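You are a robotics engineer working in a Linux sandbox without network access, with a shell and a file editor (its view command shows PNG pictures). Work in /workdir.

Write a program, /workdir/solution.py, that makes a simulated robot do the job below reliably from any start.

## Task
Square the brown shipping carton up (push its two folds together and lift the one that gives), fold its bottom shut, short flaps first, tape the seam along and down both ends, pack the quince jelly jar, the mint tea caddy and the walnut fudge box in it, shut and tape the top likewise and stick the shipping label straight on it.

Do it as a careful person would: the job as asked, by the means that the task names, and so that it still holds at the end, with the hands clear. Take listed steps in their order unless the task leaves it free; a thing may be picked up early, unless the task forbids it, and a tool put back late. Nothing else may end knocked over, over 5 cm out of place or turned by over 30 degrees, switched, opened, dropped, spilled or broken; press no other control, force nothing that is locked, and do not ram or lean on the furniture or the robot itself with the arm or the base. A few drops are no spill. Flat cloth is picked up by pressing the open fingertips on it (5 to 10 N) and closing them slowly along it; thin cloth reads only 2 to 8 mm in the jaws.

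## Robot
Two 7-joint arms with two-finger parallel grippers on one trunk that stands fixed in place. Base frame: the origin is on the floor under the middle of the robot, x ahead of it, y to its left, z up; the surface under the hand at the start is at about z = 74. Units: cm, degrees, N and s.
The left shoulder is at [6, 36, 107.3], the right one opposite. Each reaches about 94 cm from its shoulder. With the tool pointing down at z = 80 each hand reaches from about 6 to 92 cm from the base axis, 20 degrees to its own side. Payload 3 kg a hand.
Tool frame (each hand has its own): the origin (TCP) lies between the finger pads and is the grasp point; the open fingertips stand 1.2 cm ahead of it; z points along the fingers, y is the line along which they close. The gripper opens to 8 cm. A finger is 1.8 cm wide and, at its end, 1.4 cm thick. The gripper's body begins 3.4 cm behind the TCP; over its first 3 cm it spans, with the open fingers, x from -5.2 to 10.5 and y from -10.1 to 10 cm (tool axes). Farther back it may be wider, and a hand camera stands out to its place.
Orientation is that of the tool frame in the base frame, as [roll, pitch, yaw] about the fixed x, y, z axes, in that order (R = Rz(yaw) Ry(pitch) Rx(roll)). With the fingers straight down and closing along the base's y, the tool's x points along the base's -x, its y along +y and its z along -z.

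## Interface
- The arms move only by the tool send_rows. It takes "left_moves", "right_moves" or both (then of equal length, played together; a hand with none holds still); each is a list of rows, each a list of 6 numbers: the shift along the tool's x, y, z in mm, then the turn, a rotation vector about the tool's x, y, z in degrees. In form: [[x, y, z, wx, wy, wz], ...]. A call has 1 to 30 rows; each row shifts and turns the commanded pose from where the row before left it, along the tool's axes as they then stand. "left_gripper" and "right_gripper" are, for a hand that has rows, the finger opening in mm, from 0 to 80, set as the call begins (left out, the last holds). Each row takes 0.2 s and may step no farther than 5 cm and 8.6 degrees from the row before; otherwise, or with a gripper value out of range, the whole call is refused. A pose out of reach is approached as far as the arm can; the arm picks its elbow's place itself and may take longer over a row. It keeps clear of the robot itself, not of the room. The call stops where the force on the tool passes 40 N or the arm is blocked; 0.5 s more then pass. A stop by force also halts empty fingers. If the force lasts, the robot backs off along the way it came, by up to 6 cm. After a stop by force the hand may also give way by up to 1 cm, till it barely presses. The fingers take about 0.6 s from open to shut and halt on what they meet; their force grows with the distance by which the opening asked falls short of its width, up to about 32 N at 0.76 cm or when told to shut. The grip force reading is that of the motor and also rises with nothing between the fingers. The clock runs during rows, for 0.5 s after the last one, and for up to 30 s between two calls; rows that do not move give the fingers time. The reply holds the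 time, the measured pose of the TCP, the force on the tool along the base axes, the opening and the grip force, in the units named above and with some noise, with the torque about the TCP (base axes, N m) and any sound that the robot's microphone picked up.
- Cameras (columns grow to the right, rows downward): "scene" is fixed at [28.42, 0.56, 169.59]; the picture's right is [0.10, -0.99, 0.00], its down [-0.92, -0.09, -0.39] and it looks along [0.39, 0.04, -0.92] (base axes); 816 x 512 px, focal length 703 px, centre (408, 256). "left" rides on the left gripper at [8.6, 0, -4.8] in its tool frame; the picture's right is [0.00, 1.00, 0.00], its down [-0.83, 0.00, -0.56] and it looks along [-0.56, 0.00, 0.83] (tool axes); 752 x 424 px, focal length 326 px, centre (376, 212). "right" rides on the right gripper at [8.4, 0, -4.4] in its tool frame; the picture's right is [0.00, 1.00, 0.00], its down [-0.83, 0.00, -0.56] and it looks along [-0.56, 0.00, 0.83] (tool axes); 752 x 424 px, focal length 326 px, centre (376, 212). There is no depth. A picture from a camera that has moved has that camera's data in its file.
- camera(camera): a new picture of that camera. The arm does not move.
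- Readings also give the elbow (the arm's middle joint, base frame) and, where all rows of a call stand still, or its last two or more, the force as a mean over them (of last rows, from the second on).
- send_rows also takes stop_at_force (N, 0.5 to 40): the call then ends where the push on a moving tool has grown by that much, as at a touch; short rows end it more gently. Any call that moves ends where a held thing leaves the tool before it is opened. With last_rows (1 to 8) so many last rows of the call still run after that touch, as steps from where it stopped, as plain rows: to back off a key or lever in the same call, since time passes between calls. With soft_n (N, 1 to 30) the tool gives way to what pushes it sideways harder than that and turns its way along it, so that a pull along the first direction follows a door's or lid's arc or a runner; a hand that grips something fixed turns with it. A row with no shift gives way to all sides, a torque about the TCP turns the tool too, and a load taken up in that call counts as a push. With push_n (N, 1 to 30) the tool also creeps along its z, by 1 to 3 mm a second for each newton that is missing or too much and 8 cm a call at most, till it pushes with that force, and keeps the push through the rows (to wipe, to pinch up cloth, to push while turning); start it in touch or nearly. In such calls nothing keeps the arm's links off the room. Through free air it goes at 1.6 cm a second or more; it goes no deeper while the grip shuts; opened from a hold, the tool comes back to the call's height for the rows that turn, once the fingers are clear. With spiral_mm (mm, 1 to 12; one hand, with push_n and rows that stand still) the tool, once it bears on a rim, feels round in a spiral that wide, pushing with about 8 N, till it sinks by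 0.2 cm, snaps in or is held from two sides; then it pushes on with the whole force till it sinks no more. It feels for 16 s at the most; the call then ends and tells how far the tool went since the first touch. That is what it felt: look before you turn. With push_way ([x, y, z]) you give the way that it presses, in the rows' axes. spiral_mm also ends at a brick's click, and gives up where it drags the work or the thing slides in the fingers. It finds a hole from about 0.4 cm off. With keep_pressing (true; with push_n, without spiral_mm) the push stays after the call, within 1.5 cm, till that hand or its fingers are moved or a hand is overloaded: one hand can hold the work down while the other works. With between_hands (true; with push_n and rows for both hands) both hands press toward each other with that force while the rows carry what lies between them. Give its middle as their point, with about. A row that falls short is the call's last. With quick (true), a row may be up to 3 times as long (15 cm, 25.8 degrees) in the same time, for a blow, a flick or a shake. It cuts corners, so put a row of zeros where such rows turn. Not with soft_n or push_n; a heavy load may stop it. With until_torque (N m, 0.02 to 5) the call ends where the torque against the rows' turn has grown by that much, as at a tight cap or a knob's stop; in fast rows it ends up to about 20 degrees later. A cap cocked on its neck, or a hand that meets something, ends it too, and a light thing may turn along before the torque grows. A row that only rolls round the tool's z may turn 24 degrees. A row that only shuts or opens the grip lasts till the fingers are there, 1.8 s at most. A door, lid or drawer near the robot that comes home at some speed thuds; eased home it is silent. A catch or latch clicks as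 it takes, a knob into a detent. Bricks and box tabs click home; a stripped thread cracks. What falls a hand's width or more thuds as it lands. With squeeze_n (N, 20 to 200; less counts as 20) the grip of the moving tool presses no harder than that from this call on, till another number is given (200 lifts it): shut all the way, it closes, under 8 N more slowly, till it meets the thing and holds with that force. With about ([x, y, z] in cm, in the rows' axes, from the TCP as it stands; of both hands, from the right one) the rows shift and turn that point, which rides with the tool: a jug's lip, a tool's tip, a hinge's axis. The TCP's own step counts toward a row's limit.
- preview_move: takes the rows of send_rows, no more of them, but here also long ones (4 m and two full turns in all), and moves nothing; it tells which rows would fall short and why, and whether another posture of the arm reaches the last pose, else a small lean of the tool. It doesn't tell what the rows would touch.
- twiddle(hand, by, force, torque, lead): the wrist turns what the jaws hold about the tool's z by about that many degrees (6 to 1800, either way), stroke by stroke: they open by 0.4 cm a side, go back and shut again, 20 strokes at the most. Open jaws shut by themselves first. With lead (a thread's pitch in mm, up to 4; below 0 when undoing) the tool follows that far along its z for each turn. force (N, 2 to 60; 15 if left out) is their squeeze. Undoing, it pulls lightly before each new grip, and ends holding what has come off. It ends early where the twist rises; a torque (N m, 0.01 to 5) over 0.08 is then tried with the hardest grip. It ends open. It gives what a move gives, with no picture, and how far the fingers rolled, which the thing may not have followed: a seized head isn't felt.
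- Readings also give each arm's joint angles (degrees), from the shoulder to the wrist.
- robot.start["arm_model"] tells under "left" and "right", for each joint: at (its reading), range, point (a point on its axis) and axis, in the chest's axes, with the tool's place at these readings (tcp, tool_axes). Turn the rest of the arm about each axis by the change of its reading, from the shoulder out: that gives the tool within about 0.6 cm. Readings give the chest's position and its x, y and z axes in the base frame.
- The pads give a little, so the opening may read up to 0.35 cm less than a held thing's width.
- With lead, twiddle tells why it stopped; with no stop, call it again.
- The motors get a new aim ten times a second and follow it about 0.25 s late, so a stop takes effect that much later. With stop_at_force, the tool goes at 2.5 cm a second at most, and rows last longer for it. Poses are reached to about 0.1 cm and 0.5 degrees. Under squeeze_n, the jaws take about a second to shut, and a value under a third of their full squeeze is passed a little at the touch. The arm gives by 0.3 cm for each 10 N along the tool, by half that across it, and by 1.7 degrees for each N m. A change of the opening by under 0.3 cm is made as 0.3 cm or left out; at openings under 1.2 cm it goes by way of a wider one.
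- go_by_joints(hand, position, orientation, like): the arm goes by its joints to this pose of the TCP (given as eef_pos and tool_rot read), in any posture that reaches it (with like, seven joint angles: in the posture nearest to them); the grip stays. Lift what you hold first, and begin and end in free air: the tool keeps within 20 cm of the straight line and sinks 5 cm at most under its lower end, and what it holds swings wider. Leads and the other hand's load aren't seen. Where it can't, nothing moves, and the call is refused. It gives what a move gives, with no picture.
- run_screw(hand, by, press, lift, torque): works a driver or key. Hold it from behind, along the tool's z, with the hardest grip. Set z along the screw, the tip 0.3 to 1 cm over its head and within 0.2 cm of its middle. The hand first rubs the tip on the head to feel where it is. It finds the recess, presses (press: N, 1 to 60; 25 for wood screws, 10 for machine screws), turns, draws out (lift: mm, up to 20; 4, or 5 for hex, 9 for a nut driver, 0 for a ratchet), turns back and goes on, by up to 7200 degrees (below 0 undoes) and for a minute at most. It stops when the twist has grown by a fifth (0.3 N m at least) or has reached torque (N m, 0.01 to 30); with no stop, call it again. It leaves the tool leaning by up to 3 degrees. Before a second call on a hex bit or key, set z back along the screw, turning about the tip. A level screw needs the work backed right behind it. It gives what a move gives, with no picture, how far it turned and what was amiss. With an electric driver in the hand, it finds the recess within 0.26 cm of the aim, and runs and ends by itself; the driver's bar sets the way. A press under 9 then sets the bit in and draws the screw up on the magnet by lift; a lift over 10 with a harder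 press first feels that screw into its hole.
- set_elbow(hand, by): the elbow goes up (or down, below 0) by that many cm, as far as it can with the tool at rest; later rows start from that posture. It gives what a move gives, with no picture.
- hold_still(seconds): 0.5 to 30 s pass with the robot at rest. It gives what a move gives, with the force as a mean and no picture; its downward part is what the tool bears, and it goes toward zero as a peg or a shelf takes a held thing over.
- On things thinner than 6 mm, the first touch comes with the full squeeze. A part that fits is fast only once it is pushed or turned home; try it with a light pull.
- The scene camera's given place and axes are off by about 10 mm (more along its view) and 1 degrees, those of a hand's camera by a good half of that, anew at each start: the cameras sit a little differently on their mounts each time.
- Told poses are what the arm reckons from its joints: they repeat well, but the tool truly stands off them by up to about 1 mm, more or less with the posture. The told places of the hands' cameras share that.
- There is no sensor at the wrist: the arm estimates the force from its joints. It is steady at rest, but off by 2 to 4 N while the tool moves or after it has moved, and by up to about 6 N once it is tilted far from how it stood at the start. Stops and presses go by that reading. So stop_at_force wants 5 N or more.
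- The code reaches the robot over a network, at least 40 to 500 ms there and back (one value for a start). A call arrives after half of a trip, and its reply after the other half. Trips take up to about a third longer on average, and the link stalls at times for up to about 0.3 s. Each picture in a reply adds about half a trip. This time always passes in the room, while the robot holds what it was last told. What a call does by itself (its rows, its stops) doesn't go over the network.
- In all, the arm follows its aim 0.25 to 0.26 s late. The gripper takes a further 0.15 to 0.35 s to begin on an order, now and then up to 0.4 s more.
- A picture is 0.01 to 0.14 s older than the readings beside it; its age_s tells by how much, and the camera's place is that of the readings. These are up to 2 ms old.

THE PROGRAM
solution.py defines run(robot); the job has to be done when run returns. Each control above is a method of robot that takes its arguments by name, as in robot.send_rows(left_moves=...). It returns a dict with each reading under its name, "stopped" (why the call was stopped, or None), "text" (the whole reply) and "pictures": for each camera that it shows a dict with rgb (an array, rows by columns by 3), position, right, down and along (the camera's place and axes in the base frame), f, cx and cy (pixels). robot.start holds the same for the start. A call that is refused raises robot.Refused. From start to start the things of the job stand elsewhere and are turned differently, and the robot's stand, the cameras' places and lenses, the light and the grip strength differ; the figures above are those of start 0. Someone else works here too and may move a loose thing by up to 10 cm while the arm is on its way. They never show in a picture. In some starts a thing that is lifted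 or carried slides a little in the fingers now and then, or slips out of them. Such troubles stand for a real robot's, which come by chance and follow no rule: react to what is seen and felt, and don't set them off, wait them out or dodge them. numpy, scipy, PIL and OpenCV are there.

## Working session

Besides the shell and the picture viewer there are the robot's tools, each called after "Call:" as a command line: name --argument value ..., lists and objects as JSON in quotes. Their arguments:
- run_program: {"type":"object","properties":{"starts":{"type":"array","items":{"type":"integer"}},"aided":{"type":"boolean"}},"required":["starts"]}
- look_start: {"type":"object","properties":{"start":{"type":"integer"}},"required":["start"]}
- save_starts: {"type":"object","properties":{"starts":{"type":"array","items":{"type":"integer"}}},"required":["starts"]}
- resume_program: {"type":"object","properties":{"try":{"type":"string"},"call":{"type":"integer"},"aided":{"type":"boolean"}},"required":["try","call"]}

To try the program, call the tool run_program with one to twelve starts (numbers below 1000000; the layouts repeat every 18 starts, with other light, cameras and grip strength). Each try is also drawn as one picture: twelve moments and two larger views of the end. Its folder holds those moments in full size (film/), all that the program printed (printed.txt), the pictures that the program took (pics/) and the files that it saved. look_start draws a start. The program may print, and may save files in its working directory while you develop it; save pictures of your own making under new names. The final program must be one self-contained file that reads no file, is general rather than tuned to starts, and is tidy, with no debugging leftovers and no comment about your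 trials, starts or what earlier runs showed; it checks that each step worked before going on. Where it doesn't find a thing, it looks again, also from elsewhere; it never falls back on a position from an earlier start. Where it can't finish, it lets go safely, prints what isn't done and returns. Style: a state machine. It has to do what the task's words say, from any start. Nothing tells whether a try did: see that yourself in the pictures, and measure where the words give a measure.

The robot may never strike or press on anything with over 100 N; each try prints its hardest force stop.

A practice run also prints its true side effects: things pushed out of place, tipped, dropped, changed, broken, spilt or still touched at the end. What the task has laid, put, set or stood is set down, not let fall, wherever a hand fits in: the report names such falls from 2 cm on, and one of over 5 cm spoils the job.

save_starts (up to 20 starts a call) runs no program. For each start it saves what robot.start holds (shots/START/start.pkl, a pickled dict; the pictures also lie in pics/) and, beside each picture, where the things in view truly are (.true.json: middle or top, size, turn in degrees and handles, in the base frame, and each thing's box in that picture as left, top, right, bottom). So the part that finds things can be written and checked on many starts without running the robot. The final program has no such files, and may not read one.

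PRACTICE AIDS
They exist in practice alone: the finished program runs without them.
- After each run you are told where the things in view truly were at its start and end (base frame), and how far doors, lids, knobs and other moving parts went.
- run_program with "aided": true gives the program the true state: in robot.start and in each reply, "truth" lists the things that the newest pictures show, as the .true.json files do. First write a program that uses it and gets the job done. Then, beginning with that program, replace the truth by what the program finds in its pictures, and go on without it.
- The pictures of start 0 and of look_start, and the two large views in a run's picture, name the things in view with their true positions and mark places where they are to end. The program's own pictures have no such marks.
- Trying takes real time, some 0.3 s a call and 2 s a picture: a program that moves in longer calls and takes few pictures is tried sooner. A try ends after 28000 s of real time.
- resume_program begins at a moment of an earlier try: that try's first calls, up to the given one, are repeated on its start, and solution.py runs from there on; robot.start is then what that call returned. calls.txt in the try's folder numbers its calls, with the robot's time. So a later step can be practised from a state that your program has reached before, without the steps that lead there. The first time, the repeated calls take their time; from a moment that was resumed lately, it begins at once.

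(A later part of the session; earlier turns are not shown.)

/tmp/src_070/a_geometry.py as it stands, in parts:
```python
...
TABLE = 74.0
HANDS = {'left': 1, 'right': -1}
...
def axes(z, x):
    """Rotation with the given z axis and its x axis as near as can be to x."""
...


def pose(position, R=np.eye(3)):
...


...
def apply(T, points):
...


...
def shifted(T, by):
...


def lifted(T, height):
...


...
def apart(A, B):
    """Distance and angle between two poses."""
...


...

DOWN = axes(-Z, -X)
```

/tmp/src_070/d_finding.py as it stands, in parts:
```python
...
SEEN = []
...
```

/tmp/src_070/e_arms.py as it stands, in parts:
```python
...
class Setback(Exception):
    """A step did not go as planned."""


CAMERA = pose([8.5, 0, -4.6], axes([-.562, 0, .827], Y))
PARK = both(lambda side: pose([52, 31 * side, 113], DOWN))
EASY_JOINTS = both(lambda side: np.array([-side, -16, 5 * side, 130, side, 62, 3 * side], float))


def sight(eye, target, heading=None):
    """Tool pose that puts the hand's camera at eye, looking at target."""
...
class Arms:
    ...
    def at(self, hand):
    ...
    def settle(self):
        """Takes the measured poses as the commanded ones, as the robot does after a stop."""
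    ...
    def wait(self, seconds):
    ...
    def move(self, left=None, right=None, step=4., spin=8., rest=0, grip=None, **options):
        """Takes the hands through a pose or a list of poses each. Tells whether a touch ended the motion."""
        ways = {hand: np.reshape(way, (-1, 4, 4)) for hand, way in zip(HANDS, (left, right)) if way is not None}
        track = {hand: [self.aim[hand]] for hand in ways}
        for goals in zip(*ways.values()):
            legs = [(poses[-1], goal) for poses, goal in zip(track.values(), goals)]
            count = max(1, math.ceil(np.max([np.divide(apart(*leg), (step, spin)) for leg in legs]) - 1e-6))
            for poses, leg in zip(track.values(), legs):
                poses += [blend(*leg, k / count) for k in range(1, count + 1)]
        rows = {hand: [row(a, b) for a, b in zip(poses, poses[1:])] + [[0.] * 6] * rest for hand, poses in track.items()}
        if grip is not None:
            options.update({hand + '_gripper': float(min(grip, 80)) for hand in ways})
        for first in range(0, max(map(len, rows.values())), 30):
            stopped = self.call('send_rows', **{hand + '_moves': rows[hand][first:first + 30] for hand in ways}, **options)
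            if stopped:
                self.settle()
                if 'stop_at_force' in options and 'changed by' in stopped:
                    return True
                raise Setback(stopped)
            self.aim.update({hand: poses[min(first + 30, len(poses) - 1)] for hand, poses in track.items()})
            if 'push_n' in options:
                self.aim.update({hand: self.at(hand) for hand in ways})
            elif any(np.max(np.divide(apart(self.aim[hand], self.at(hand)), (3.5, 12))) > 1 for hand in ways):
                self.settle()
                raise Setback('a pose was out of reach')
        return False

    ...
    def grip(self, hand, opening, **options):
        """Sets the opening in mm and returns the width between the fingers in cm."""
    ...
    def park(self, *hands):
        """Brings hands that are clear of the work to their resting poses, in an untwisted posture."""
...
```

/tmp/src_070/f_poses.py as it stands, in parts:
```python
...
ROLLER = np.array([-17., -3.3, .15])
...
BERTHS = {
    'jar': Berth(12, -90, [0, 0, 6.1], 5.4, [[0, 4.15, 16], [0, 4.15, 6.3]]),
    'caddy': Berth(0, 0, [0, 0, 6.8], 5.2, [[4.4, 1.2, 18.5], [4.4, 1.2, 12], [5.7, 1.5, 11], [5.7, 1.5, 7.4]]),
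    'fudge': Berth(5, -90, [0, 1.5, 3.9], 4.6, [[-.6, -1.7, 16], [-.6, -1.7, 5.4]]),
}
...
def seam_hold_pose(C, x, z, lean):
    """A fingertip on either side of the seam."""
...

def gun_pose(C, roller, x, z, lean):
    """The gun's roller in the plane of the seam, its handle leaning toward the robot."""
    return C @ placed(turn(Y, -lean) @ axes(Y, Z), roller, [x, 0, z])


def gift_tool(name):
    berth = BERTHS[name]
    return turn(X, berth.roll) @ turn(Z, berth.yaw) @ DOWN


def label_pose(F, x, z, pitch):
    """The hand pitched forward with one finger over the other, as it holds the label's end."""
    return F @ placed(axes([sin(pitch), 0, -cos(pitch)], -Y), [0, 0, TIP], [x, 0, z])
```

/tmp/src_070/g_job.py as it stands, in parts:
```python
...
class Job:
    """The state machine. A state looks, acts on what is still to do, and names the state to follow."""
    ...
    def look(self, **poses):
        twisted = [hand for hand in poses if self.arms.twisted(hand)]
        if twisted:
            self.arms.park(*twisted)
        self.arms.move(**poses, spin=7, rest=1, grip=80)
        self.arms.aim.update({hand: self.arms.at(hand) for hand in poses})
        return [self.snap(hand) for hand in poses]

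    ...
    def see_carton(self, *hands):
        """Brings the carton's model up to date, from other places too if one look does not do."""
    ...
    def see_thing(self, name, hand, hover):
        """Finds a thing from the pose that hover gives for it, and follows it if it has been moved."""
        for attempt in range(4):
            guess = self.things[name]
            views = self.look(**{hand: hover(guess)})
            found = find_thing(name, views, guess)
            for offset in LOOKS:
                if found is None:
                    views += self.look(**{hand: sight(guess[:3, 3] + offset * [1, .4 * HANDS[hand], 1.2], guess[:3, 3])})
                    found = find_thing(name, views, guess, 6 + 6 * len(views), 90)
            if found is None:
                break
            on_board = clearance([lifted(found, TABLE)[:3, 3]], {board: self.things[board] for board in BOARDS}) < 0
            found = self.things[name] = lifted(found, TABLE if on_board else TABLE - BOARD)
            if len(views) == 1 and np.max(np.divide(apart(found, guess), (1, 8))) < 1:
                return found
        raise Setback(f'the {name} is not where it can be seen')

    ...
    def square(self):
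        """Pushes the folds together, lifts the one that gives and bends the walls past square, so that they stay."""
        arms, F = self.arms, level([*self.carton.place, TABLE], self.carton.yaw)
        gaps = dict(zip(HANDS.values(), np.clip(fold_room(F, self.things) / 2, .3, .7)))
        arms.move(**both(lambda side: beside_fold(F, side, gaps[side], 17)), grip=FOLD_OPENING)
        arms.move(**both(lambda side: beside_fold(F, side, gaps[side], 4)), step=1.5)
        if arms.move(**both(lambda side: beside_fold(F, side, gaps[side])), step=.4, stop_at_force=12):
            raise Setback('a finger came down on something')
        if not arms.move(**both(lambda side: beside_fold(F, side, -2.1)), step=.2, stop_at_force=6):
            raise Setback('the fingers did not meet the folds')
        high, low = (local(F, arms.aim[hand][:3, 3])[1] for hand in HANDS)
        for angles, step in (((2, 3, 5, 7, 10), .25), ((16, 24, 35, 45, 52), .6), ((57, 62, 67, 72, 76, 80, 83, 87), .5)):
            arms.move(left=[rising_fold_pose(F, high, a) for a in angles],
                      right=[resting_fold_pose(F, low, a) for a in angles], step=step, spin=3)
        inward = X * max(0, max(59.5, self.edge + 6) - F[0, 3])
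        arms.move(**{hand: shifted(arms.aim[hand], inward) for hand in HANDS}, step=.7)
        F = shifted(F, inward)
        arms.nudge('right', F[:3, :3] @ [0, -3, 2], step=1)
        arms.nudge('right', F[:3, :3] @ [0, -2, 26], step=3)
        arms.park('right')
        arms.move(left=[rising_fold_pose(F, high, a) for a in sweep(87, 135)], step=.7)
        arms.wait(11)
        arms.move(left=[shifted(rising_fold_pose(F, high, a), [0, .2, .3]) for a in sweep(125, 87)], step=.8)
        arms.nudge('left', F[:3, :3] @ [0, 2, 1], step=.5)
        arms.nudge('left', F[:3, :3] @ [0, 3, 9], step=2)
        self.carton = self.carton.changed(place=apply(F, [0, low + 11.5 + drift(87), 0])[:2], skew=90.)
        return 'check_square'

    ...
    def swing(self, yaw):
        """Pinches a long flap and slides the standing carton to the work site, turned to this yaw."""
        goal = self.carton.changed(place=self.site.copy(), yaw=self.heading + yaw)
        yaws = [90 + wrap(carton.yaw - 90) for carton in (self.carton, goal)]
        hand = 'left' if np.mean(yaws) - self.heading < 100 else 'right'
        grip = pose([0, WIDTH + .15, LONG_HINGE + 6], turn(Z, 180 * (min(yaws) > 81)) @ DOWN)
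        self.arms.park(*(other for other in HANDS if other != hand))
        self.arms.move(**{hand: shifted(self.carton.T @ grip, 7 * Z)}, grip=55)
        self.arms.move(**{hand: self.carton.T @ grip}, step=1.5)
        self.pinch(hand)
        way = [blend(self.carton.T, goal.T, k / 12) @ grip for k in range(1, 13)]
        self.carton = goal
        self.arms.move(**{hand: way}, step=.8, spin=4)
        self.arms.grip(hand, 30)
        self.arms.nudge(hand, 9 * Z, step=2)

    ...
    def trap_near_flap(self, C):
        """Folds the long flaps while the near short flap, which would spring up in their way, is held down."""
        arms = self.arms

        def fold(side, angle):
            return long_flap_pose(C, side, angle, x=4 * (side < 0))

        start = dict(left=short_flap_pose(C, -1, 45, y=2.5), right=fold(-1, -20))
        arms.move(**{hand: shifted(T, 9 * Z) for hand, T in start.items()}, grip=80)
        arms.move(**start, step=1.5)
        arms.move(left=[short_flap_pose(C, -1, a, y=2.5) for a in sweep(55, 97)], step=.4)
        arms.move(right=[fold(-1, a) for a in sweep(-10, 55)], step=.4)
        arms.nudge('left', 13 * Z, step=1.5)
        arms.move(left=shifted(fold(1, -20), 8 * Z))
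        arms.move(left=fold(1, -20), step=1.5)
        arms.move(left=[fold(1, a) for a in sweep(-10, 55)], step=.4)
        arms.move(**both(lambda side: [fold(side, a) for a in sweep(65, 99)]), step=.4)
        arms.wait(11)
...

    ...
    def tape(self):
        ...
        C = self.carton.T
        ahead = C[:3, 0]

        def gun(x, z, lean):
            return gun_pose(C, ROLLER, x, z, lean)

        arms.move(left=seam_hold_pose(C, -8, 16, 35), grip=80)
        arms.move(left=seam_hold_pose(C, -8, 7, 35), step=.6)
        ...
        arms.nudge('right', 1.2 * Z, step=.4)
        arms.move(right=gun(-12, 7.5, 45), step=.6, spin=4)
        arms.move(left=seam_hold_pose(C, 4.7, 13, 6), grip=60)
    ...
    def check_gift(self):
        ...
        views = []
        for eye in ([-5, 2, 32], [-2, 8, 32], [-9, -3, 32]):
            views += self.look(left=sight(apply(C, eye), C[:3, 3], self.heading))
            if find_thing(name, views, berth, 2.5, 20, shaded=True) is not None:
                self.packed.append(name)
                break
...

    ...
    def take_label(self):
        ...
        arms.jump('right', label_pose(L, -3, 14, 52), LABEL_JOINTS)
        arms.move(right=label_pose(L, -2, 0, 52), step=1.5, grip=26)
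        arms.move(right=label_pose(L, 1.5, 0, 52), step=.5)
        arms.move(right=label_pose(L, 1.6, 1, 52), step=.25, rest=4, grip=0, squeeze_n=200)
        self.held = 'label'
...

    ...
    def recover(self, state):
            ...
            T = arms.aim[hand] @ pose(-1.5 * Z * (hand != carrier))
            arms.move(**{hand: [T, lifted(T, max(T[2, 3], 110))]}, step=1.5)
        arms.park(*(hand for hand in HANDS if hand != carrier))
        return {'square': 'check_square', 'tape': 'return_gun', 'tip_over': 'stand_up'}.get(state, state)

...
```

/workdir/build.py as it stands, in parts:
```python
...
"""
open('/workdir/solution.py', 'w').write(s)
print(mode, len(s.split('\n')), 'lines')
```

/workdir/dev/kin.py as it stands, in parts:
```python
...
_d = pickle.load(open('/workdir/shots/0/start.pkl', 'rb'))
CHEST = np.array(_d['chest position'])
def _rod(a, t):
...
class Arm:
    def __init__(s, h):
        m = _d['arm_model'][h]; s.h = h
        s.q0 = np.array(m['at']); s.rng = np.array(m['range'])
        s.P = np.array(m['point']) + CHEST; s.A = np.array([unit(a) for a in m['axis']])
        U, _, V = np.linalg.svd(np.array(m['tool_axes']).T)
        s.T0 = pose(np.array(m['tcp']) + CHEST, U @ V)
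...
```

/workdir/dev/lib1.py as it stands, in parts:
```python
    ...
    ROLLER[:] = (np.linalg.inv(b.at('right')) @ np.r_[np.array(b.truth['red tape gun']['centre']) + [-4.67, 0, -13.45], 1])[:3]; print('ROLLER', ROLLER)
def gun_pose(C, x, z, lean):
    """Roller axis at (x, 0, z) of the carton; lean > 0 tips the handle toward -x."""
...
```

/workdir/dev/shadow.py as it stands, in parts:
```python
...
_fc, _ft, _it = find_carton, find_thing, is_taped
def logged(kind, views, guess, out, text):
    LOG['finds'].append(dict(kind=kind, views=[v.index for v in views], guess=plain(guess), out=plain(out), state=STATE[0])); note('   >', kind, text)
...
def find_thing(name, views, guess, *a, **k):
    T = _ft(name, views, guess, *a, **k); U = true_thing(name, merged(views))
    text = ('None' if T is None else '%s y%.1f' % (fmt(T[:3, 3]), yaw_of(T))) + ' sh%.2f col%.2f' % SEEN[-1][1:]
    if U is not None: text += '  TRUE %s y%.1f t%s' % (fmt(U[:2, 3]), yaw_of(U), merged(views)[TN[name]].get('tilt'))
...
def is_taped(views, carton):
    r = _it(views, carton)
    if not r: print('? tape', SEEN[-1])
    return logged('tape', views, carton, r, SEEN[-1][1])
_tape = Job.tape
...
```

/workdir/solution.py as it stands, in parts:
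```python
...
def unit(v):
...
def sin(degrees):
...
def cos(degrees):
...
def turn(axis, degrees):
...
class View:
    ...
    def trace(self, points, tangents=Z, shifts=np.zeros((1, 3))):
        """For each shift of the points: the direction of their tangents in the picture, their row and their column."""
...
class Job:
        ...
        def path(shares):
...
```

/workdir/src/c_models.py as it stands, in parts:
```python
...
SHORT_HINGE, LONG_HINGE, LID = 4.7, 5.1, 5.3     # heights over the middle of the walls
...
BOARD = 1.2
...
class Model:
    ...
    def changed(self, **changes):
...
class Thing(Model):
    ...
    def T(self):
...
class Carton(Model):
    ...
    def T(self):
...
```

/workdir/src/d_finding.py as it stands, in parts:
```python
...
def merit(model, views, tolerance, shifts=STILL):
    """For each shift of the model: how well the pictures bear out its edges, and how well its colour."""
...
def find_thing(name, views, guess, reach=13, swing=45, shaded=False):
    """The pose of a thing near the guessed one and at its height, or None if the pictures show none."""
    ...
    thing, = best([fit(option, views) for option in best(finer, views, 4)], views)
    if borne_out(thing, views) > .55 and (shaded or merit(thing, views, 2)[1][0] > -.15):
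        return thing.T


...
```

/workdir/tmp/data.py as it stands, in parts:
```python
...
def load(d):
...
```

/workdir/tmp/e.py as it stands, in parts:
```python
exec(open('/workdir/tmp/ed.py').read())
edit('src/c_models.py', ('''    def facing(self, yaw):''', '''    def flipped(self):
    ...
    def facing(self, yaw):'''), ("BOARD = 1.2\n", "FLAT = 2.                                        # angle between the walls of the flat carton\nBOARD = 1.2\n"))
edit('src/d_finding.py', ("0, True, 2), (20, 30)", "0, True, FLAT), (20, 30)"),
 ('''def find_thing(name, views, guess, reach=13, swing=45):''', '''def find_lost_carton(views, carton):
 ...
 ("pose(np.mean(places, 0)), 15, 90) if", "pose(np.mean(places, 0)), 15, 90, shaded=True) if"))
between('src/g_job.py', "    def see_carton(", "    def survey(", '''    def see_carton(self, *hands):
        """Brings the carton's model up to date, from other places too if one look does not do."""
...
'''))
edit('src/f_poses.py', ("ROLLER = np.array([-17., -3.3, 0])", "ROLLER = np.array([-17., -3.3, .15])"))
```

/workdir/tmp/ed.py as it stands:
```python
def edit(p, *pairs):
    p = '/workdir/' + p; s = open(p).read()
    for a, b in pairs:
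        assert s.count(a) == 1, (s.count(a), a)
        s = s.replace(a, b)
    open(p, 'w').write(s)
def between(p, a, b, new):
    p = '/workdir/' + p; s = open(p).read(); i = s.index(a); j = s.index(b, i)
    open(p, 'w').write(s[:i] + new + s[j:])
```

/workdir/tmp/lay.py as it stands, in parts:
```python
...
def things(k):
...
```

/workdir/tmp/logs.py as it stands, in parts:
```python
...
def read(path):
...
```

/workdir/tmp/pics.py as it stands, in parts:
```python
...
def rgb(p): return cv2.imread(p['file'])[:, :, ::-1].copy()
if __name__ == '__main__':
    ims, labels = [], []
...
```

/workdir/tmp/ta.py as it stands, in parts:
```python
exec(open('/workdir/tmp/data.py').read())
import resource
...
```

```bash
cd /workdir && sed -n 243,272p runs/070_start30/trace.txt | cut -c1-200; grep -h -B3 -A12 "held thing left" runs/06[79]*/trace.txt | grep "#\|>" | cut -c1-170 | head -40
```

```text
== check_gift 0 after call 228
 #229 683s look:917  L 60.4,-4.8,103.5 F2,-1,-1 w7.96 q26,43,10,59,8,98,31 e23 
   > caddy 65.4,-4.5,73.3 y0.8 sh1.00 col0.87  TRUE 65.2,-4.4 y-179.0 t0
== pick_gift 0 after call 230
 #231 688s look:917  L 73.6,25.6,89.0 F1,-1,-0 w7.96 q-1,37,12,94,-15,53,-69 e35 
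   > fudge 73.6,24.1,74.0 y2.1 sh1.00 col0.93  TRUE 73.6,24.3 y-178.0 t0
 #233 691s pick_gift:1317  L 73.5,25.6,83.5 F1,-0,-1 w6.16 q0,42,11,94,-17,48,-68 e34 
 #234 694s pick_gift:1318  L 73.5,25.7,79.1 F2,-1,-1 w6.16 q1,46,10,92,-18,44,-67 e34 
 #235 696s pick_gift:1320  L 73.5,25.7,79.1 F2,-2,-1 w4.31 q0,46,10,92,-18,44,-67 e34 
 #236 698s pick_gift:1323  L 73.5,25.7,89.9 F1,-0,-3 w3.15 q-1,36,13,94,-15,53,-69 e35 STOP stopped in row 6 (left hand): the held thing left the tool; the commanded pose is now the measured one
!! SETBACK pick_gift stopped in row 6 (left hand): the held thing left the tool; the commanded pose is now the measured one
== recover 0 after call 236
 #237 702s recover:1422  L 73.5,25.7,110.0 F1,-0,-2 w0.00 q-1,25,15,80,-11,77,-73 e34 
 #238 705s recover:1420  R 51.0,-21.4,109.0 F0,0,0 w8.00 q36,-16,-18,133,-2,59,-41 e-39 
 #239 706s recover:1422  R 50.9,-21.5,110.5 F0,0,-0 w8.00 q36,-17,-17,132,-2,61,-41 e-39 
 #240 709s recover:1423  R 52.0,-31.0,113.0 F-0,1,0 w8.00 q22,-17,-15,128,-4,69,10 e-39 
== pick_gift 1 after call 240
 #241 711s look:917  L 73.5,25.7,89.1 F2,0,-2 w7.95 q-1,36,12,94,-16,53,-69 e35 
   > fudge 74.7,27.0,74.0 y11.3 sh0.95 col0.83  TRUE 74.7,27.1 y-169.0 t0
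 #243 714s look:917  L 74.3,28.4,89.1 F1,0,-2 w7.95 q-2,37,10,92,-14,53,-63 e35 
   > fudge 74.7,26.9,74.0 y11.3 sh0.98 col0.91  TRUE 74.7,27.1 y-169.0 t0
 #245 716s pick_gift:1317  L 74.5,28.4,83.6 F1,0,-2 w6.16 q-1,43,9,92,-15,49,-62 e35 
 #246 719s pick_gift:1318  L 74.5,28.5,79.1 F2,-1,-0 w6.16 q-0,47,8,91,-16,45,-61 e35 
 #247 722s pick_gift:1320  L 74.5,28.5,79.1 F2,-1,-0 w4.31 q-0,47,8,91,-16,45,-61 e35 
 #248 725s pick_gift:1323  L 74.4,28.5,97.4 F2,-1,-4 w4.31 q-2,31,11,89,-12,62,-65 e35 
== put_gift 0 after call 248
 #249 728s look:917  R 51.0,-21.4,108.9 F-0,-0,1 w8.00 q34,-16,-16,133,-2,59,-41 e-38 
   > carton ST 59.8,-6.1 y0.9 s92 -1,-73,-1,-69/90,90,90,90 sh0.80 t0  TRUE ST 59.6,-6.0 y0.6 s93 -2,-73,0,-72/90,90,90,90
 #251 734s put_gift:1332  L 59.3,-7.8,97.2 F2,0,-2 w4.31 q24,34,21,87,-17,66,-40 e24 
 #252 741s put_gift:1333  L 59.3,-7.7,82.7 F2,-1,-2 w4.31 q26,46,18,89,-21,52,-36 e22 
 #225 567s pick_gift:922  L 73.3,29.9,83.6 F-0,0,0 w6.20 q3,40,4,96,-10,46,-70 e34 
 #226 569s pick_gift:923  L 73.3,29.9,79.0 F0,1,0 w6.20 q3,45,3,95,-11,42,-69 e34 
 #227 572s pick_gift:925  L 73.2,30.0,79.1 F-1,1,1 w4.26 q3,45,3,95,-11,42,-69 e34 
 #228 574s pick_gift:928  L 73.2,30.0,88.3 F-0,-1,-1 w3.21 q2,35,4,96,-10,50,-70 e34 STOP stopped in row 6 (left hand): the held thing left the tool; the commanded pose i
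 #229 578s recover:1021  L 73.2,30.1,110.0 F1,0,-2 w0.00 q2,23,6,83,-8,76,-74 e35 
 #230 580s recover:1019  R 50.9,-16.3,109.0 F2,0,-0 w7.99 q32,-13,-9,130,1,58,-37 e-36 
 #231 581s recover:1021  R 50.9,-16.4,110.5 F2,-0,-1 w7.99 q32,-13,-9,129,0,61,-37 e-37 
 #232 583s recover:1022  R 52.0,-31.0,113.0 F1,-1,0 w7.99 q17,-17,-10,128,-3,69,9 e-38 
 #233 586s look:539  L 73.4,30.0,89.1 F0,-1,-1 w7.99 q2,35,5,96,-10,51,-71 e35 
   > fudge 73.2,31.1 y-171
 #235 587s look:539  L 73.0,32.7,89.1 F1,-1,-2 w7.99 q-0,34,5,98,-10,50,-71 e35 
   > fudge 73.2,31.1 y-171
 #237 588s pick_gift:922  L 72.9,32.4,83.6 F-0,-0,0 w6.22 q0,39,4,97,-11,45,-70 e35 
 #238 591s pick_gift:923  L 72.9,32.5,79.0 F0,1,-1 w6.22 q0,44,4,96,-12,41,-69 e35 
```

```bash
cd /workdir && grep "held thing left" runs/0*/trace.txt | grep "#" | cut -c1-130; grep -n "shifted\|moved\|slip" -i runs/070_start30/printed.txt runs/070_start30/calls.txt | head
```

```text
runs/069_start21/trace.txt: #228 574s pick_gift:928  L 73.2,30.0,88.3 F-0,-1,-1 w3.21 q2,35,4,96,-10,50,-70 e34 STOP stopped in ro
runs/070_start30/trace.txt: #236 698s pick_gift:1323  L 73.5,25.7,89.9 F1,-0,-3 w3.15 q-1,36,13,94,-15,53,-69 e35 STOP stopped in 
```

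```bash
cd /workdir && cat > /tmp/e2.py <<'E'
exec(open('/workdir/tmp/ed.py').read())
edit('src/e_arms.py', ('''    """A step did not go as planned."""

''', '''    """A step did not go as planned."""


class OutOfReach(Setback):
    """An arm stopped short of a pose."""

'''), ('''            if 'push_n' in options:
                self.aim.update({hand: self.at(hand) for hand in ways})
            elif any(np.max(np.divide(apart(self.aim[hand], self.at(hand)), (3.5, 12))) > 1 for hand in ways):
                self.settle()
                raise Setback('a pose was out of reach')
''', '''            short = any(np.max(np.divide(apart(self.aim[hand], self.at(hand)), (3.5, 12))) > 1 for hand in ways)
            if short or 'push_n' in options or 'out of reach' in self.reading['text']:
                self.aim.update({hand: self.at(hand) for hand in ways})
            if short and 'push_n' not in options:
                raise OutOfReach('a pose was out of reach')
'''))
edit('src/d_finding.py', ("borne_out(thing, views) > .55", "borne_out(thing, views) > .6"))
edit('src/f_poses.py', ("def gun_pose(C, roller, x, z, lean):", "def gun_pose(C, x, z, lean):"), ("axes(Y, Z), roller, [x, 0, z])", "axes(Y, Z), ROLLER, [x, 0, z])"),
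 ('''def label_pose(''', '''def packing_poses(C, name):
    """The hand's way from above the carton down to where it sets this gift."""
    berth = BERTHS[name]
    way = [C @ pose(np.subtract(point, LID * Z), gift_tool(name)) for point in berth.way]
    return [lifted(way[0], TABLE + 19.5 + berth.grip[2])] + way


def label_pose('''))
edit('src/g_job.py', ('''        self.arms.move(**poses, spin=7, rest=1, grip=80)
''', '''        with contextlib.suppress(OutOfReach):
            self.arms.move(**poses, spin=7, rest=1, grip=80)
'''), ('''        ahead = C[:3, 0]

        def gun(x, z, lean):
            return gun_pose(C, ROLLER, x, z, lean)

''', '''        ahead, gun = C[:3, 0], functools.partial(gun_pose, C)
'''), ('''            found = self.things[name] = lifted(found, TABLE if on_board else TABLE - BOARD)
''', '''            found = self.things[name] = lifted(found, TABLE if on_board or name == 'label' else TABLE - BOARD)
'''), ('''        berth = BERTHS[name]
        floor = self.see_carton('right').T @ pose(-LID * Z)
        way = [floor @ pose(point, gift_tool(name)) for point in berth.way]
        above = lifted(way[0], TABLE + 19.5 + berth.grip[2])
''', '''        above, *way = packing_poses(self.see_carton('right').T, name)
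'''), ('''        for eye in ([-5, 2, 32], [-2, 8, 32], [-9, -3, 32]):
            views += self.look(left=sight(apply(C, eye), C[:3, 3], self.heading))
            if find_thing(name, views, berth, 2.5, 20, shaded=True) is not None:
''', '''        for above in [packing_poses(C, name)[0]] + [C @ pose([x, y, 22], DOWN) for x, y in ((4, -2), (1, 3))]:
            views += self.look(left=above)
            if find_thing(name, views, berth, 2.5, 20, shaded=True) is not None:
'''), ('''        arms = self.arms
        carrier = None if self.held is None''', '''        arms = self.arms
        arms.wait(1)
        carrier = None if self.held is None'''), ('''            arms.move(**{hand: [T, lifted(T, max(T[2, 3], 110))]}, step=1.5)
''', '''            with contextlib.suppress(OutOfReach):
                arms.move(**{hand: [T, lifted(T, max(T[2, 3], 110))]}, step=1.5)
'''), ('''        arms.move(right=label_pose(L, -2, 0, 52), step=1.5, grip=26)
        arms.move(right=label_pose(L, 1.5, 0, 52), step=.5)
''', '''        arms.move(right=label_pose(L, -2.5, 5, 52), step=1.5, grip=26)
        if arms.move(right=[label_pose(L, x, 0, 52) for x in (-2, 1.5)], step=.5, stop_at_force=12):
            raise Setback('the fingers ran into the label feeder')
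'''))
edit('dev/shadow.py', (" + ' sh%.2f col%.2f' % SEEN[-1][1:]", " + ' sh%.2f col%.2f' % LAST[0]"), ("print('? tape', SEEN[-1])", "print('? tape')"), ("r, SEEN[-1][1])", "r, r)"),
  ("def logged(", '''LAST, _bo = [0], borne_out
def borne_out(m, views):
    s = _bo(m, views); LAST[0] = s, merit(m, views, 2)[1][0]
    return s
def logged('''))
E
python3 /tmp/e2.py && cat > dev/blk.py <<'E'

def _x(self):
    arms = self.arms; C = self.carton.T
    arms.move(left=seam_hold_pose(C, 4.7, 13, 6))
    for k in range(2):
        try: arms.move(left=seam_hold_pose(C, 4.7, 6, 6), step=1)
        except Setback as e: print(e)
        print(arms.reading['text'][:900], np.round(seam_hold_pose(C, 4.7, 6, 6)[:3, 3], 2))
        for c in ('scene', 'left', 'right'): arms.robot.camera(camera=c)
    raise SystemExit
E
grep -n "== tape" runs/070_start30/trace.txt; grep "> carton" runs/070_start30/trace.txt | sed -n 20,30p | cut -c1-120
```

```text
110:== tape 0 after call 104
354:== tape 0 after call 326
408:== tape 1 after call 374
   > carton ST 59.8,-6.2 y90.4 s93 -1,-3,1,-6/90,90,90,90 sh0.76 t1  TRUE ST 59.7,-6.0 y90.2 s93 -2,-2,0,-6/90,90,90,90
   > carton ST 59.7,-6.4 y89.9 s93 57,-3,91,-6/90,90,90,90 sh0.85 t1  TRUE ST 59.6,-6.2 y90.1 s93 57,-2,92,-6/90,90,90,9
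   > carton ST 59.6,-5.9 y179.8 s93 57,-3,91,-6/90,90,90,90 sh0.91 t1  TRUE ST 59.4,-5.8 y179.4 s93 57,-2,92,-6/90,90,90
   > carton ST 59.8,-5.5 y-179.7 s92 85,42,86,41/90,90,90,90 sh0.95 t1  TRUE ST 59.6,-5.4 y-179.7 s92 88,41,92,40/90,90,
   > carton ST 59.7,-5.5 y0.3 s92 88,40,82,42/90,90,90,90 sh0.95 t0  TRUE ST 59.6,-5.5 y0.3 s92 92,40,88,41/90,90,90,90
   > carton ST 59.7,-5.5 y0.1 s92 81,71,85,70/90,90,90,90 sh0.81 t1  TRUE ST 59.6,-5.4 y0.3 s91 92,90,90,90/90,90,90,90
   > carton ST 59.7,-5.5 y0.1 s91 82,71,91,70/90,90,90,90 sh0.82 t1  TRUE ST 59.6,-5.4 y0.3 s91 92,90,90,90/90,90,90,90
   > carton ST 59.6,-5.6 y0.6 s92 83,51,97,71/90,90,90,90 sh0.81 t0  TRUE ST 59.6,-5.5 y0.3 s91 92,90,90,90/90,90,90,90
   > carton ST 60.4,-5.6 y-0.2 s91 90,90,90,90/90,90,90,90 sh0.95 t1  TRUE ST 60.3,-5.5 y-0.4 s91 92,90,90,90/90,90,90,9
```

```bash
cd /workdir && cat > dev/blk.py <<'E'

def _x(self):
    arms = self.arms; self.carton = self.carton.changed(place=np.array([59.7, -5.5]), yaw=.3); C = self.carton.T
    for k in range(2):
        try: arms.move(left=seam_hold_pose(C, 4.7, 6, 6), step=1)
        except Setback as e: print(e)
        print(arms.reading['text'][:700], np.round(seam_hold_pose(C, 4.7, 6, 6)[:3, 3], 2))
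        for c in ('scene', 'left', 'right'): arms.robot.camera(camera=c)
Job.tape = _x
Job.let_go = lambda self: None
E
python3 build.py shadow dev/blk.py --resume 070_start30 326
```

```text
shadow 1625 lines
```

Call:
resume_program --try "070_start30" --call 346

```text
start 30: the program ran to its end; ended at 1046 s after 10 calls; force stops 0; side effects: pc gun is still touched; picture: runs/071_start30/film.png
truly, at the start (base frame, cm): brown shipping carton middle [64.2, 1.5, 74.2], turned -90.0 degrees; quince jelly jar middle [54.6, 23.6, 78.7], turned -88.0 degrees; brown shipping carton inside top [59.7, 1.5, 81.8], turned -90.0 degrees; mint tea caddy middle [64.1, 23.9, 78.9], turned -88.0 degrees; walnut fudge box middle [73.6, 24.3, 77.2], turned -88.0 degrees; shipping label middle [72.0, -34.3, 82.7], turned -94.0 degrees; label feeder middle [74.6, -34.5, 78.9], turned -94.0 degrees; red tape gun middle [62.6, -46.0, 78.1], turned -4.0 degrees; brown shipping carton back wall middle [64.2, -13.5, 75.1], turned to 178.0 degrees (shut 90.0, open 0.0); mailing board middle [64.5, -40.9, 74.6], turned -94.0 degrees; gift board middle [64.1, 24.0, 74.6], turned -88.0 degrees; brown shipping carton back bottom flap middle [55.3, -13.5, 75.1], turned to 0.0 degrees (shut 90.0, open 0.0); brown shipping carton back top flap middle [73.1, -13.5, 75.1], turned to 0.0 degrees (shut 90.0, open 0.0)
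truly, at the end (base frame, cm): brown shipping carton middle [59.9, -13.1, 79.2], turned -180.0 degrees; shipping label middle [72.0, -34.3, 82.7], turned -94.0 degrees; red tape gun middle [41.3, -5.6, 99.6], turned 0.0 degrees; brown shipping carton front top flap middle [59.8, -9.3, 84.3], turned to 90.3 degrees (shut 90.0, open 0.0); brown shipping carton back top flap middle [59.4, -1.6, 84.3], turned to 90.3 degrees (shut 90.0, open 0.0); brown shipping carton left wall middle [70.8, -5.4, 79.2], turned to 88.6 degrees (shut 90.0, open 0.0); brown shipping carton back wall middle [59.4, 2.2, 79.2], turned to 91.4 degrees (shut 90.0, open 0.0); brown shipping carton right top flap middle [52.3, -5.4, 83.9], turned to 90.0 degrees (shut 90.0, open 0.0); brown shipping carton right wall middle [48.5, -5.5, 79.2], turned to 88.6 degrees (shut 90.0, open 0.0); carton leaflet middle [96.0, -7.7, 87.3], turned -93.0 degrees; label feeder middle [74.6, -34.5, 78.9], turned -94.0 degrees; gift board middle [64.1, 24.0, 74.6], turned -88.0 degrees; mailing board middle [64.5, -40.9, 74.6], turned -94.0 degrees
truly, parts that move: brown shipping carton back wall turns from 90 (shut) to 0 (open) degrees: 178 at the start, 45 to 178 on the way, 91.4 at the end; brown shipping carton back bottom flap turns from 90 (shut) to 0 (open) degrees: 0 at the start, -1.4 to 90.3 on the way, 90 at the end; brown shipping carton back top flap turns from 90 (shut) to 0 (open) degrees: 0 at the start, -121 to 90.3 on the way, 90.3 at the end; brown shipping carton left bottom flap turns from 90 (shut) to 0 (open) degrees: 0 at the start, -1.5 to 153.3 on the way, 89.9 at the end; brown shipping carton left wall turns from 90 (shut) to 0 (open) degrees: 2 at the start, 2 to 135 on the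 way, 88.6 at the end; brown shipping carton front bottom flap turns from 90 (shut) to 0 (open) degrees: 0 at the start, -2.1 to 90.4 on the way, 90 at the end; brown shipping carton left top flap turns from 90 (shut) to 0 (open) degrees: 0 at the start, 0 to 151.6 on the way, 91.8 at the end; brown shipping carton front top flap turns from 90 (shut) to 0 (open) degrees: 0 at the start, -121.9 to 90.3 on the way, 90.3 at the end
t: 1041.9
left_eef_pos: [65.27, -5.44, 86.72]
left_tool_rot: [-179.9, 6.2, -179.7]
left_ft_force: [1.5, 0.0, 0.0]
left_wrist_torque: [-0.01, 0.12, 0.27]
left_grip_width: 6.0
left_gripper_force: 0.1
left_joint angles: [24.2, 42.9, 13.9, 88.4, -18.0, 45.7, 46.5]
left_elbow: [30.21, 23.0, 125.01]
right_eef_pos: [37.94, -5.78, 100.65]
right_tool_rot: [91.1, -45.9, -179.8]
right_ft_force: [-5.9, -1.2, -11.4]
right_wrist_torque: [-0.47, 1.06, -0.2]
right_grip_width: 2.22
right_gripper_force: 30.1
right_joint angles: [30.7, -5.1, -12.2, 158.3, 105.0, 80.6, -18.7]
right_elbow: [11.41, -34.79, 139.51]
left joints allow a turn about the tool's z of: [270.0, -80.0]
the left forearm leant on something,  [65.17 -5.47 86.59]
t: 1044.3
left_eef_pos: [65.26, -5.43, 86.69]
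left_tool_rot: [-179.9, 6.2, -179.7]
left_ft_force: [1.6, 0.3, 0.2]
left_mean force: [1.61, 0.22, 0.2]
left_wrist_torque: [0.0, 0.1, 0.26]
left_grip_width: 6.0
left_gripper_force: 0.1
left_joint angles: [24.2, 42.9, 13.9, 88.4, -18.0, 45.7, 46.5]
left_elbow: [30.21, 23.0, 125.01]
right_eef_pos: [37.93, -5.78, 100.65]
right_tool_rot: [91.1, -45.9, -179.8]
right_ft_force: [-5.7, -1.0, -11.4]
right_mean force: [-5.72, -1.01, -11.41]
right_wrist_torque: [-0.47, 1.05, -0.18]
right_grip_width: 2.22
right_gripper_force: 29.8
right_joint angles: [30.7, -5.1, -12.2, 158.3, 105.0, 80.6, -18.7]
right_elbow: [11.41, -34.79, 139.51]
left joints allow a turn a [65.17 -5.47 86.59]
Not done: taping the top, sticking the label on. Last trouble: None.
```

```bash
cd /workdir && ls runs/071_start30/pics | tail -8; cat runs/071_start30/printed.txt | grep -i "leant" | cut -c1-300
```

```text
406_right.json
406_right.png
408_scene.json
408_scene.png
409_left.json
409_left.png
410_right.json
410_right.png
the left forearm leant on something,  [65.17 -5.47 86.59]
```

View /workdir/runs/071_start30/film.png

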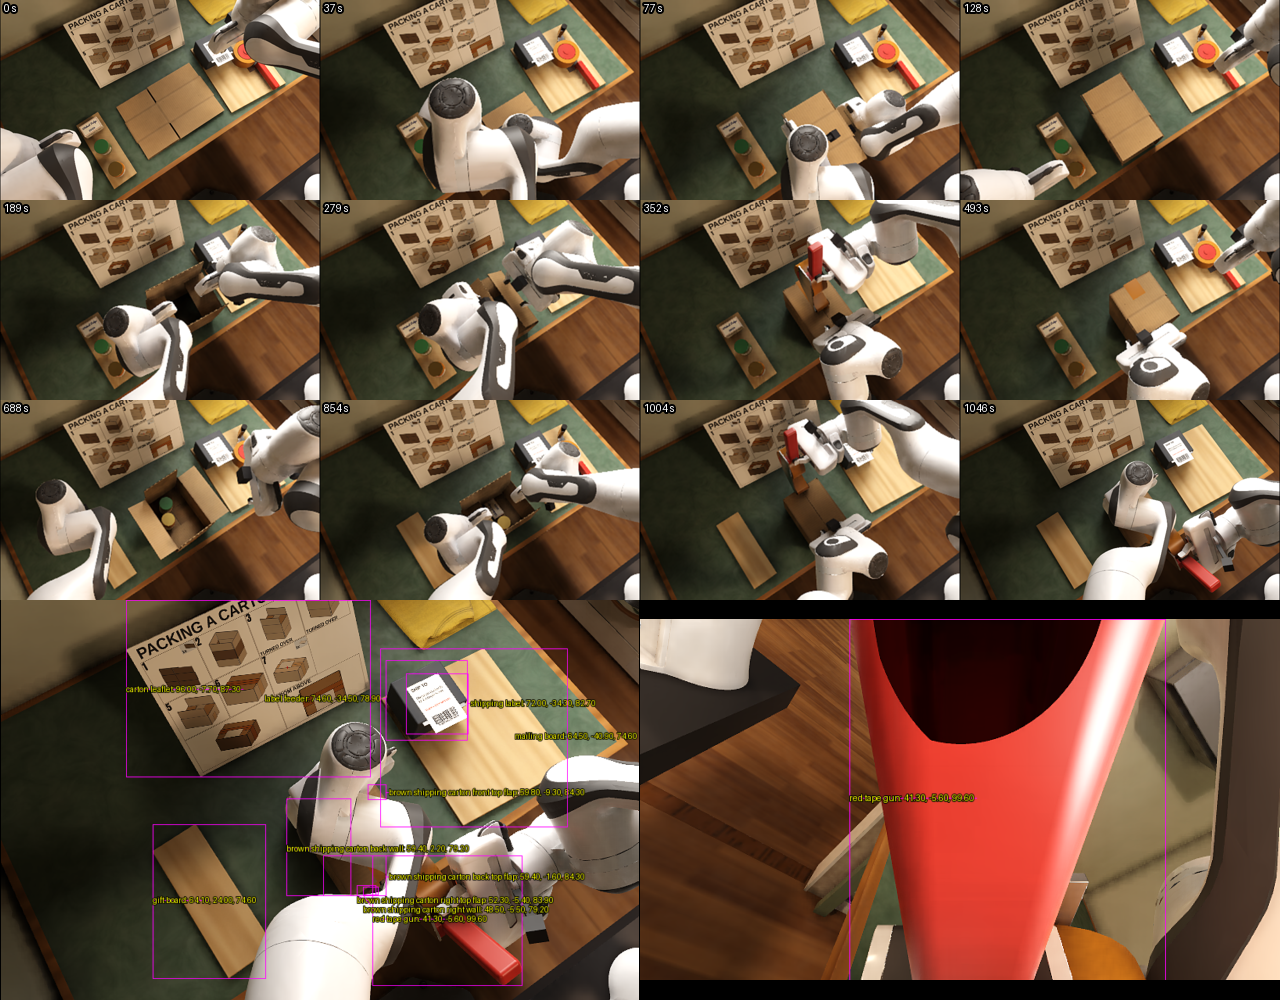

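```bash
cd /workdir && cat > tmp/fk.py <<'E'
exec(open('/workdir/tmp/data.py').read())
import pickle
S = pickle.load(open(sorted(glob.glob('/workdir/shots/*/start.pkl'))[0], 'rb')); AM = S['arm_model']; CH = np.array(S['chest position'])
def links(hand, q):
    m = AM[hand]; J = m['joints'] if 'joints' in m else m; T = pose(CH); out = []
    for j, a in zip(J, q):
        p, R = np.array(j['point']), turn(unit(j['axis']), a - j['at']); T = T @ pose(p - R @ p, R); out.append(T)
    return out, out[-1] @ pose(m['tcp'], np.array(m['tool_axes']).T)
def meet(a, b):
    p, u, q, v = map(np.array, (a['point'], a['axis'], b['point'], b['axis'])); t = np.linalg.lstsq(np.c_[u, -v], q - p, rcond=None)[0]
    return p + t[0] * u
def balls(hand, q, gun=False):
    J = AM[hand]['joints']; Ts, tool = links(hand, q); W = meet(J[4], J[5]); E = np.array(J[3]['point'])
    f = unit(J[4]['axis']); f = f * np.sign(f @ (W - E)); s = unit(J[5]['axis']); s = s * np.sign(-s[1]); out = {}
    seg = lambda a, b, r: np.array([[*(a + (b - a) * k), r] for k in np.linspace(0, 1, 8)])
    def put(name, T, *segs): B = np.vstack(segs); B[:, :3] = apply(T, B[:, :3]); out[name] = B
    put('fore', Ts[4], seg(W - 34 * f, W - 21 * f, 5.5), seg(W - 20 * f + 4 * s, W - 10 * f + 8.5 * s, 3), seg(W - 10 * f + 8.5 * s, W + 9.5 * s, 3.3), seg(W, W + 7.5 * s, 5.3))
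    V = meet(J[6], J[5]); d = unit(np.array(AM[hand]['tcp']) - V)
    put('wrist', Ts[5], seg(W, V, 4.7), seg(V - 3.5 * d, V + 8 * d, 4.6))
    put('hand', tool, seg(np.array([0, -8, -6.]), np.array([0, 8, -6.]), 2.5), seg(np.array([0, -7.5, -8.5]), np.array([0, 7.5, -8.5]), 2.8), seg(np.array([3, 0, -7.]), np.array([8.5, 0, -6.5]), 2.6))
    if gun: put('gun', tool, *[seg(np.array([-6.9 + 4.5 * cos(a), 2.65 + 4.5 * sin(a), -1.4]), np.array([-6.9 + 4.5 * cos(a), 2.65 + 4.5 * sin(a), 1.6]), 1) for a in range(0, 360, 30)], seg(np.zeros(3), np.array([11, 0, 0.]), 1.5))
    return out
def gap(A, B):
    return min(((np.linalg.norm(a[:, None, :3] - b[:, :3], axis=2) - a[:, 3:] - b[:, 3]).min(), m, n) for m, a in A.items() for n, b in B.items())
if __name__ == '__main__':
    worst = {}
    for d in sum((sorted(glob.glob('/workdir/runs/' + g)) for g in sys.argv[1:]), []):
        if not os.path.exists(d + '/trace.txt'): continue
        q = {}; src = open(d + '/solution.py').read().split('\n')
        for l in open(d + '/trace.txt'):
            m = re.match(r' #(\d+) \d+s (\w+):(\d+)', l)
            if not m: continue
            for h, a in re.findall(r'([LR]) \S+ F\S+ w\S+ q(\S+)', l): q[h] = np.array(a.split(','), float)
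            if len(q) < 2: continue
            g = gap(balls('left', q['L']), balls('right', q['R'], m[2] == 'tape'))
            worst.setdefault((m[2], src[int(m[3]) - 1].strip()[:70]), []).append((round(g[0], 1), *g[1:], d[-2:], m[1]))
    for k, v in sorted(worst.items(), key=lambda kv: min(kv[1]))[:16]: print(*k, '|', *min(v), '| med %.1f' % np.median([x[0] for x in v]))
E
python3 - <<'E'
import pickle,glob
S = pickle.load(open(sorted(glob.glob('/workdir/shots/*/start.pkl'))[0], 'rb')); m=S['arm_model']['left']; print({k:(v if k!='joints' else v[4:6]) for k,v in m.items()})
E
python3 tmp/fk.py '067*' '069*' '070_start[23][07]'
```

```text
{'at': [-1.08, -15.62, 4.71, 133.66, 1.45, 61.97, 2.89], 'range': [[-164.0, 164.0], [-99.0, 99.0], [-164.0, 164.0], [6.0, 174.0], [-164.0, 164.0], [-33.0, 179.0], [-209.0, 119.0]], 'point': [[6.0, 36.0, 0.0], [6.0, 36.0, 0.0], [-2.51, 35.84, 30.43], [5.42, 35.31, 32.65], [43.13, 33.27, 21.85], [43.13, 33.27, 21.85], [51.91, 32.84, 11.14]], 'axis': [[0.0, 0.0, -1.0], [-0.0189, 0.9998, 0.0], [0.2692, 0.0051, -0.9631], [0.0603, 0.9979, 0.0221], [-0.8812, 0.0428, 0.4707], [0.0484, 0.9988, -0.0002], [0.0008, 0.0001, 1.0]], 'slides': [False, False, False, False, False, False, False], 'tcp': [51.9, 32.84, 1.14], 'tool_axes': [[-1.0, -0.002, 0.0008], [-0.002, 1.0, -0.0001], [-0.0008, -0.0001, -1.0]]}Traceback (most recent call last):
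  File "/workdir/tmp/fk.py", line 35, in <module>
    g = gap(balls('left', q['L']), balls('right', q['R'], m[2] == 'tape'))
            ~~~~~^^^^^^^^^^^^^^^^
  File "/workdir/tmp/fk.py", line 13, in balls
    J = AM[hand]['joints']; Ts, tool = links(hand, q); W = meet(J[4], J[5]); E = np.array(J[3]['point'])
        ~~~~~~~~^^^^^^^^^^
KeyError: 'joints'
```

```bash
cd /workdir && python3 - <<'E'
exec(open('/workdir/tmp/ed.py').read())
edit('tmp/fk.py', ("def links(", "for m in AM.values():\n    if isinstance(m, dict) and 'at' in m: m['joints'] = [dict(at=a, point=p, axis=x) for a, p, x in zip(m['at'], m['point'], m['axis'])]\ndef links("))
E
python3 tmp/fk.py '067*' '069*' '070_start[23][07]'
```

```text
tape arms.move(left=seam_hold_pose(C, 4.7, 4.6, 6), step=.3) | -1.8 fore gun 25 332 | med -0.8
tape arms.move(left=seam_hold_pose(C, 4.7, 6, 6), step=1) | -1.0 fore gun 30 125 | med -0.4
put_gift arms.move(left=above, step=2, spin=5) | -0.5 fore hand 35 226 | med 4.8
put_gift arms.move(left=way[-2::-1] + [above], step=1) | 0.3 fore hand t9 232 | med 4.6
tape arms.move(left=seam_hold_pose(C, 4.7, 4.6, 0), step=.3) | 1.0 fore gun t9 380 | med 1.4
tape arms.move(left=seam_hold_pose(C, 4.7, 13, 6), grip=60) | 1.1 fore hand 33 130 | med 3.3
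tape arms.move(left=seam_hold_pose(C, 4.7, 6, 0), step=1) | 1.6 fore gun t9 123 | med 1.9
lay_out arms.nudge(hand, 16 * Z, step=3) | 2.0 fore hand 27 22 | med 4.8
lay_out arms.move(**{hand: shifted(press, 12 * Z)}) | 2.0 fore hand 35 17 | med 10.7
square arms.move(left=[rising_fold_pose(F, high, a) for a in sweep(87, 135)], | 2.5 wrist hand 25 40 | med 8.2
square arms.wait(11) | 2.5 wrist hand 25 41 | med 7.8
swing self.arms.move(**{hand: shifted(self.carton.T @ grip, 7 * Z)}, grip=55 | 2.6 hand hand 25 75 | med 16.2
recover arms.grip(hand, max(30, 10 * arms.width(hand) + 6)) | 2.9 fore hand 30 348 | med 18.8
stick_label arms.move(right=label_pose(F, -10, 18, 48)) | 2.9 hand wrist 33 367 | med 8.4
swing self.arms.move(**{hand: self.carton.T @ grip}, step=1.5) | 3.1 wrist hand 25 76 | med 17.0
pinch if not .1 < self.arms.grip(hand, 0, squeeze_n=200) < 1: | 3.1 wrist hand 25 77 | med 19.3
```

```bash
cd /workdir && python3 - <<'E'
exec(open('/workdir/tmp/ed.py').read())
edit('src/e_arms.py', ("pose([52, 31 * side, 113], DOWN)", "pose([52, 34 * side, 113], DOWN)"))
edit('src/g_job.py', ("gun(-12, 7.5, 45), step=.6, spin=4)", "gun(-12.4, 7.3, 60), step=.6, spin=4)"),
  ("        arms.move(left=above, step=2, spin=5)\n", "        arms.park('right')\n        arms.move(left=above, step=2, spin=5)\n"),
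  ("        arms.move(**{hand: shifted(press, 12 * Z)})\n", "        arms.park(other(hand))\n        arms.move(**{hand: shifted(press, 12 * Z)})\n"),
  ("self.arms.park(*(other for other in HANDS if other != hand))", "self.arms.park(other(hand))"))
edit('src/a_geometry.py', ('''DOWN = axes''', '''def other(hand):
    return 'right' if hand == 'left' else 'left'


DOWN = axes'''))
E
grep -n "\bother\b" src/*.py | grep -v "^src/a_" | cut -c1-140
```

```text
src/c_models.py:91:        other = copy.deepcopy(self)
src/c_models.py:92:        vars(other).update(changes)
src/c_models.py:93:        return other
src/c_models.py:126:    other, each as +x, +y, -x, -y, in degrees folded inward. skew is the angle between the walls.
src/c_models.py:155:        other = super().nudged(by)
src/c_models.py:156:        other.skew += by[3]
src/c_models.py:157:        other.flaps[0] += by[4:]
src/c_models.py:158:        return other
src/c_models.py:179:        """The points that outline a plate as seen from eye and that no other plate hides, or with more depth, backs."""
src/c_models.py:193:        """The carton with its other end as the one that is being worked on."""
src/d_finding.py:75:            other = carton.changed()
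src/d_finding.py:76:            other.flaps[0, flap] += change
src/d_finding.py:77:            if -125 < other.flaps[0, flap] < (100 if flap % 2 else 150):
src/d_finding.py:78:                options.append((worth(other, views) - 3 * min(abs(change) / 30, 1), other))
src/d_finding.py:133:    """The mat's edge, the flat carton and the other things by name, each None if it is not seen."""
src/f_poses.py:142:    """The hand pitched forward with one finger over the other, as it holds the label's end."""
src/g_job.py:41:        """Brings the carton's model up to date, from other places too if one look does not do."""
src/g_job.py:106:        arms.park(other(hand))
src/g_job.py:189:        self.arms.park(other(hand))
```

```bash
cd /workdir && sed -i 's/def other(hand)/def other_hand(hand)/' src/a_geometry.py && sed -i 's/park(other(hand))/park(other_hand(hand))/' src/g_job.py && python3 build.py shadow && python3 -m pyflakes solution.py 2>/dev/null | head; python3 -c "import ast;ast.parse(open('/workdir/solution.py').read())"; (nohup sh -c 'for i in $(seq 1 700); do echo $(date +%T) $(free -m | awk "/Mem/{print \$3}") $(pgrep -c python); sleep 5; done' > /tmp/mem.log 2>&1 &)
```

```text
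shadow 1610 lines
```

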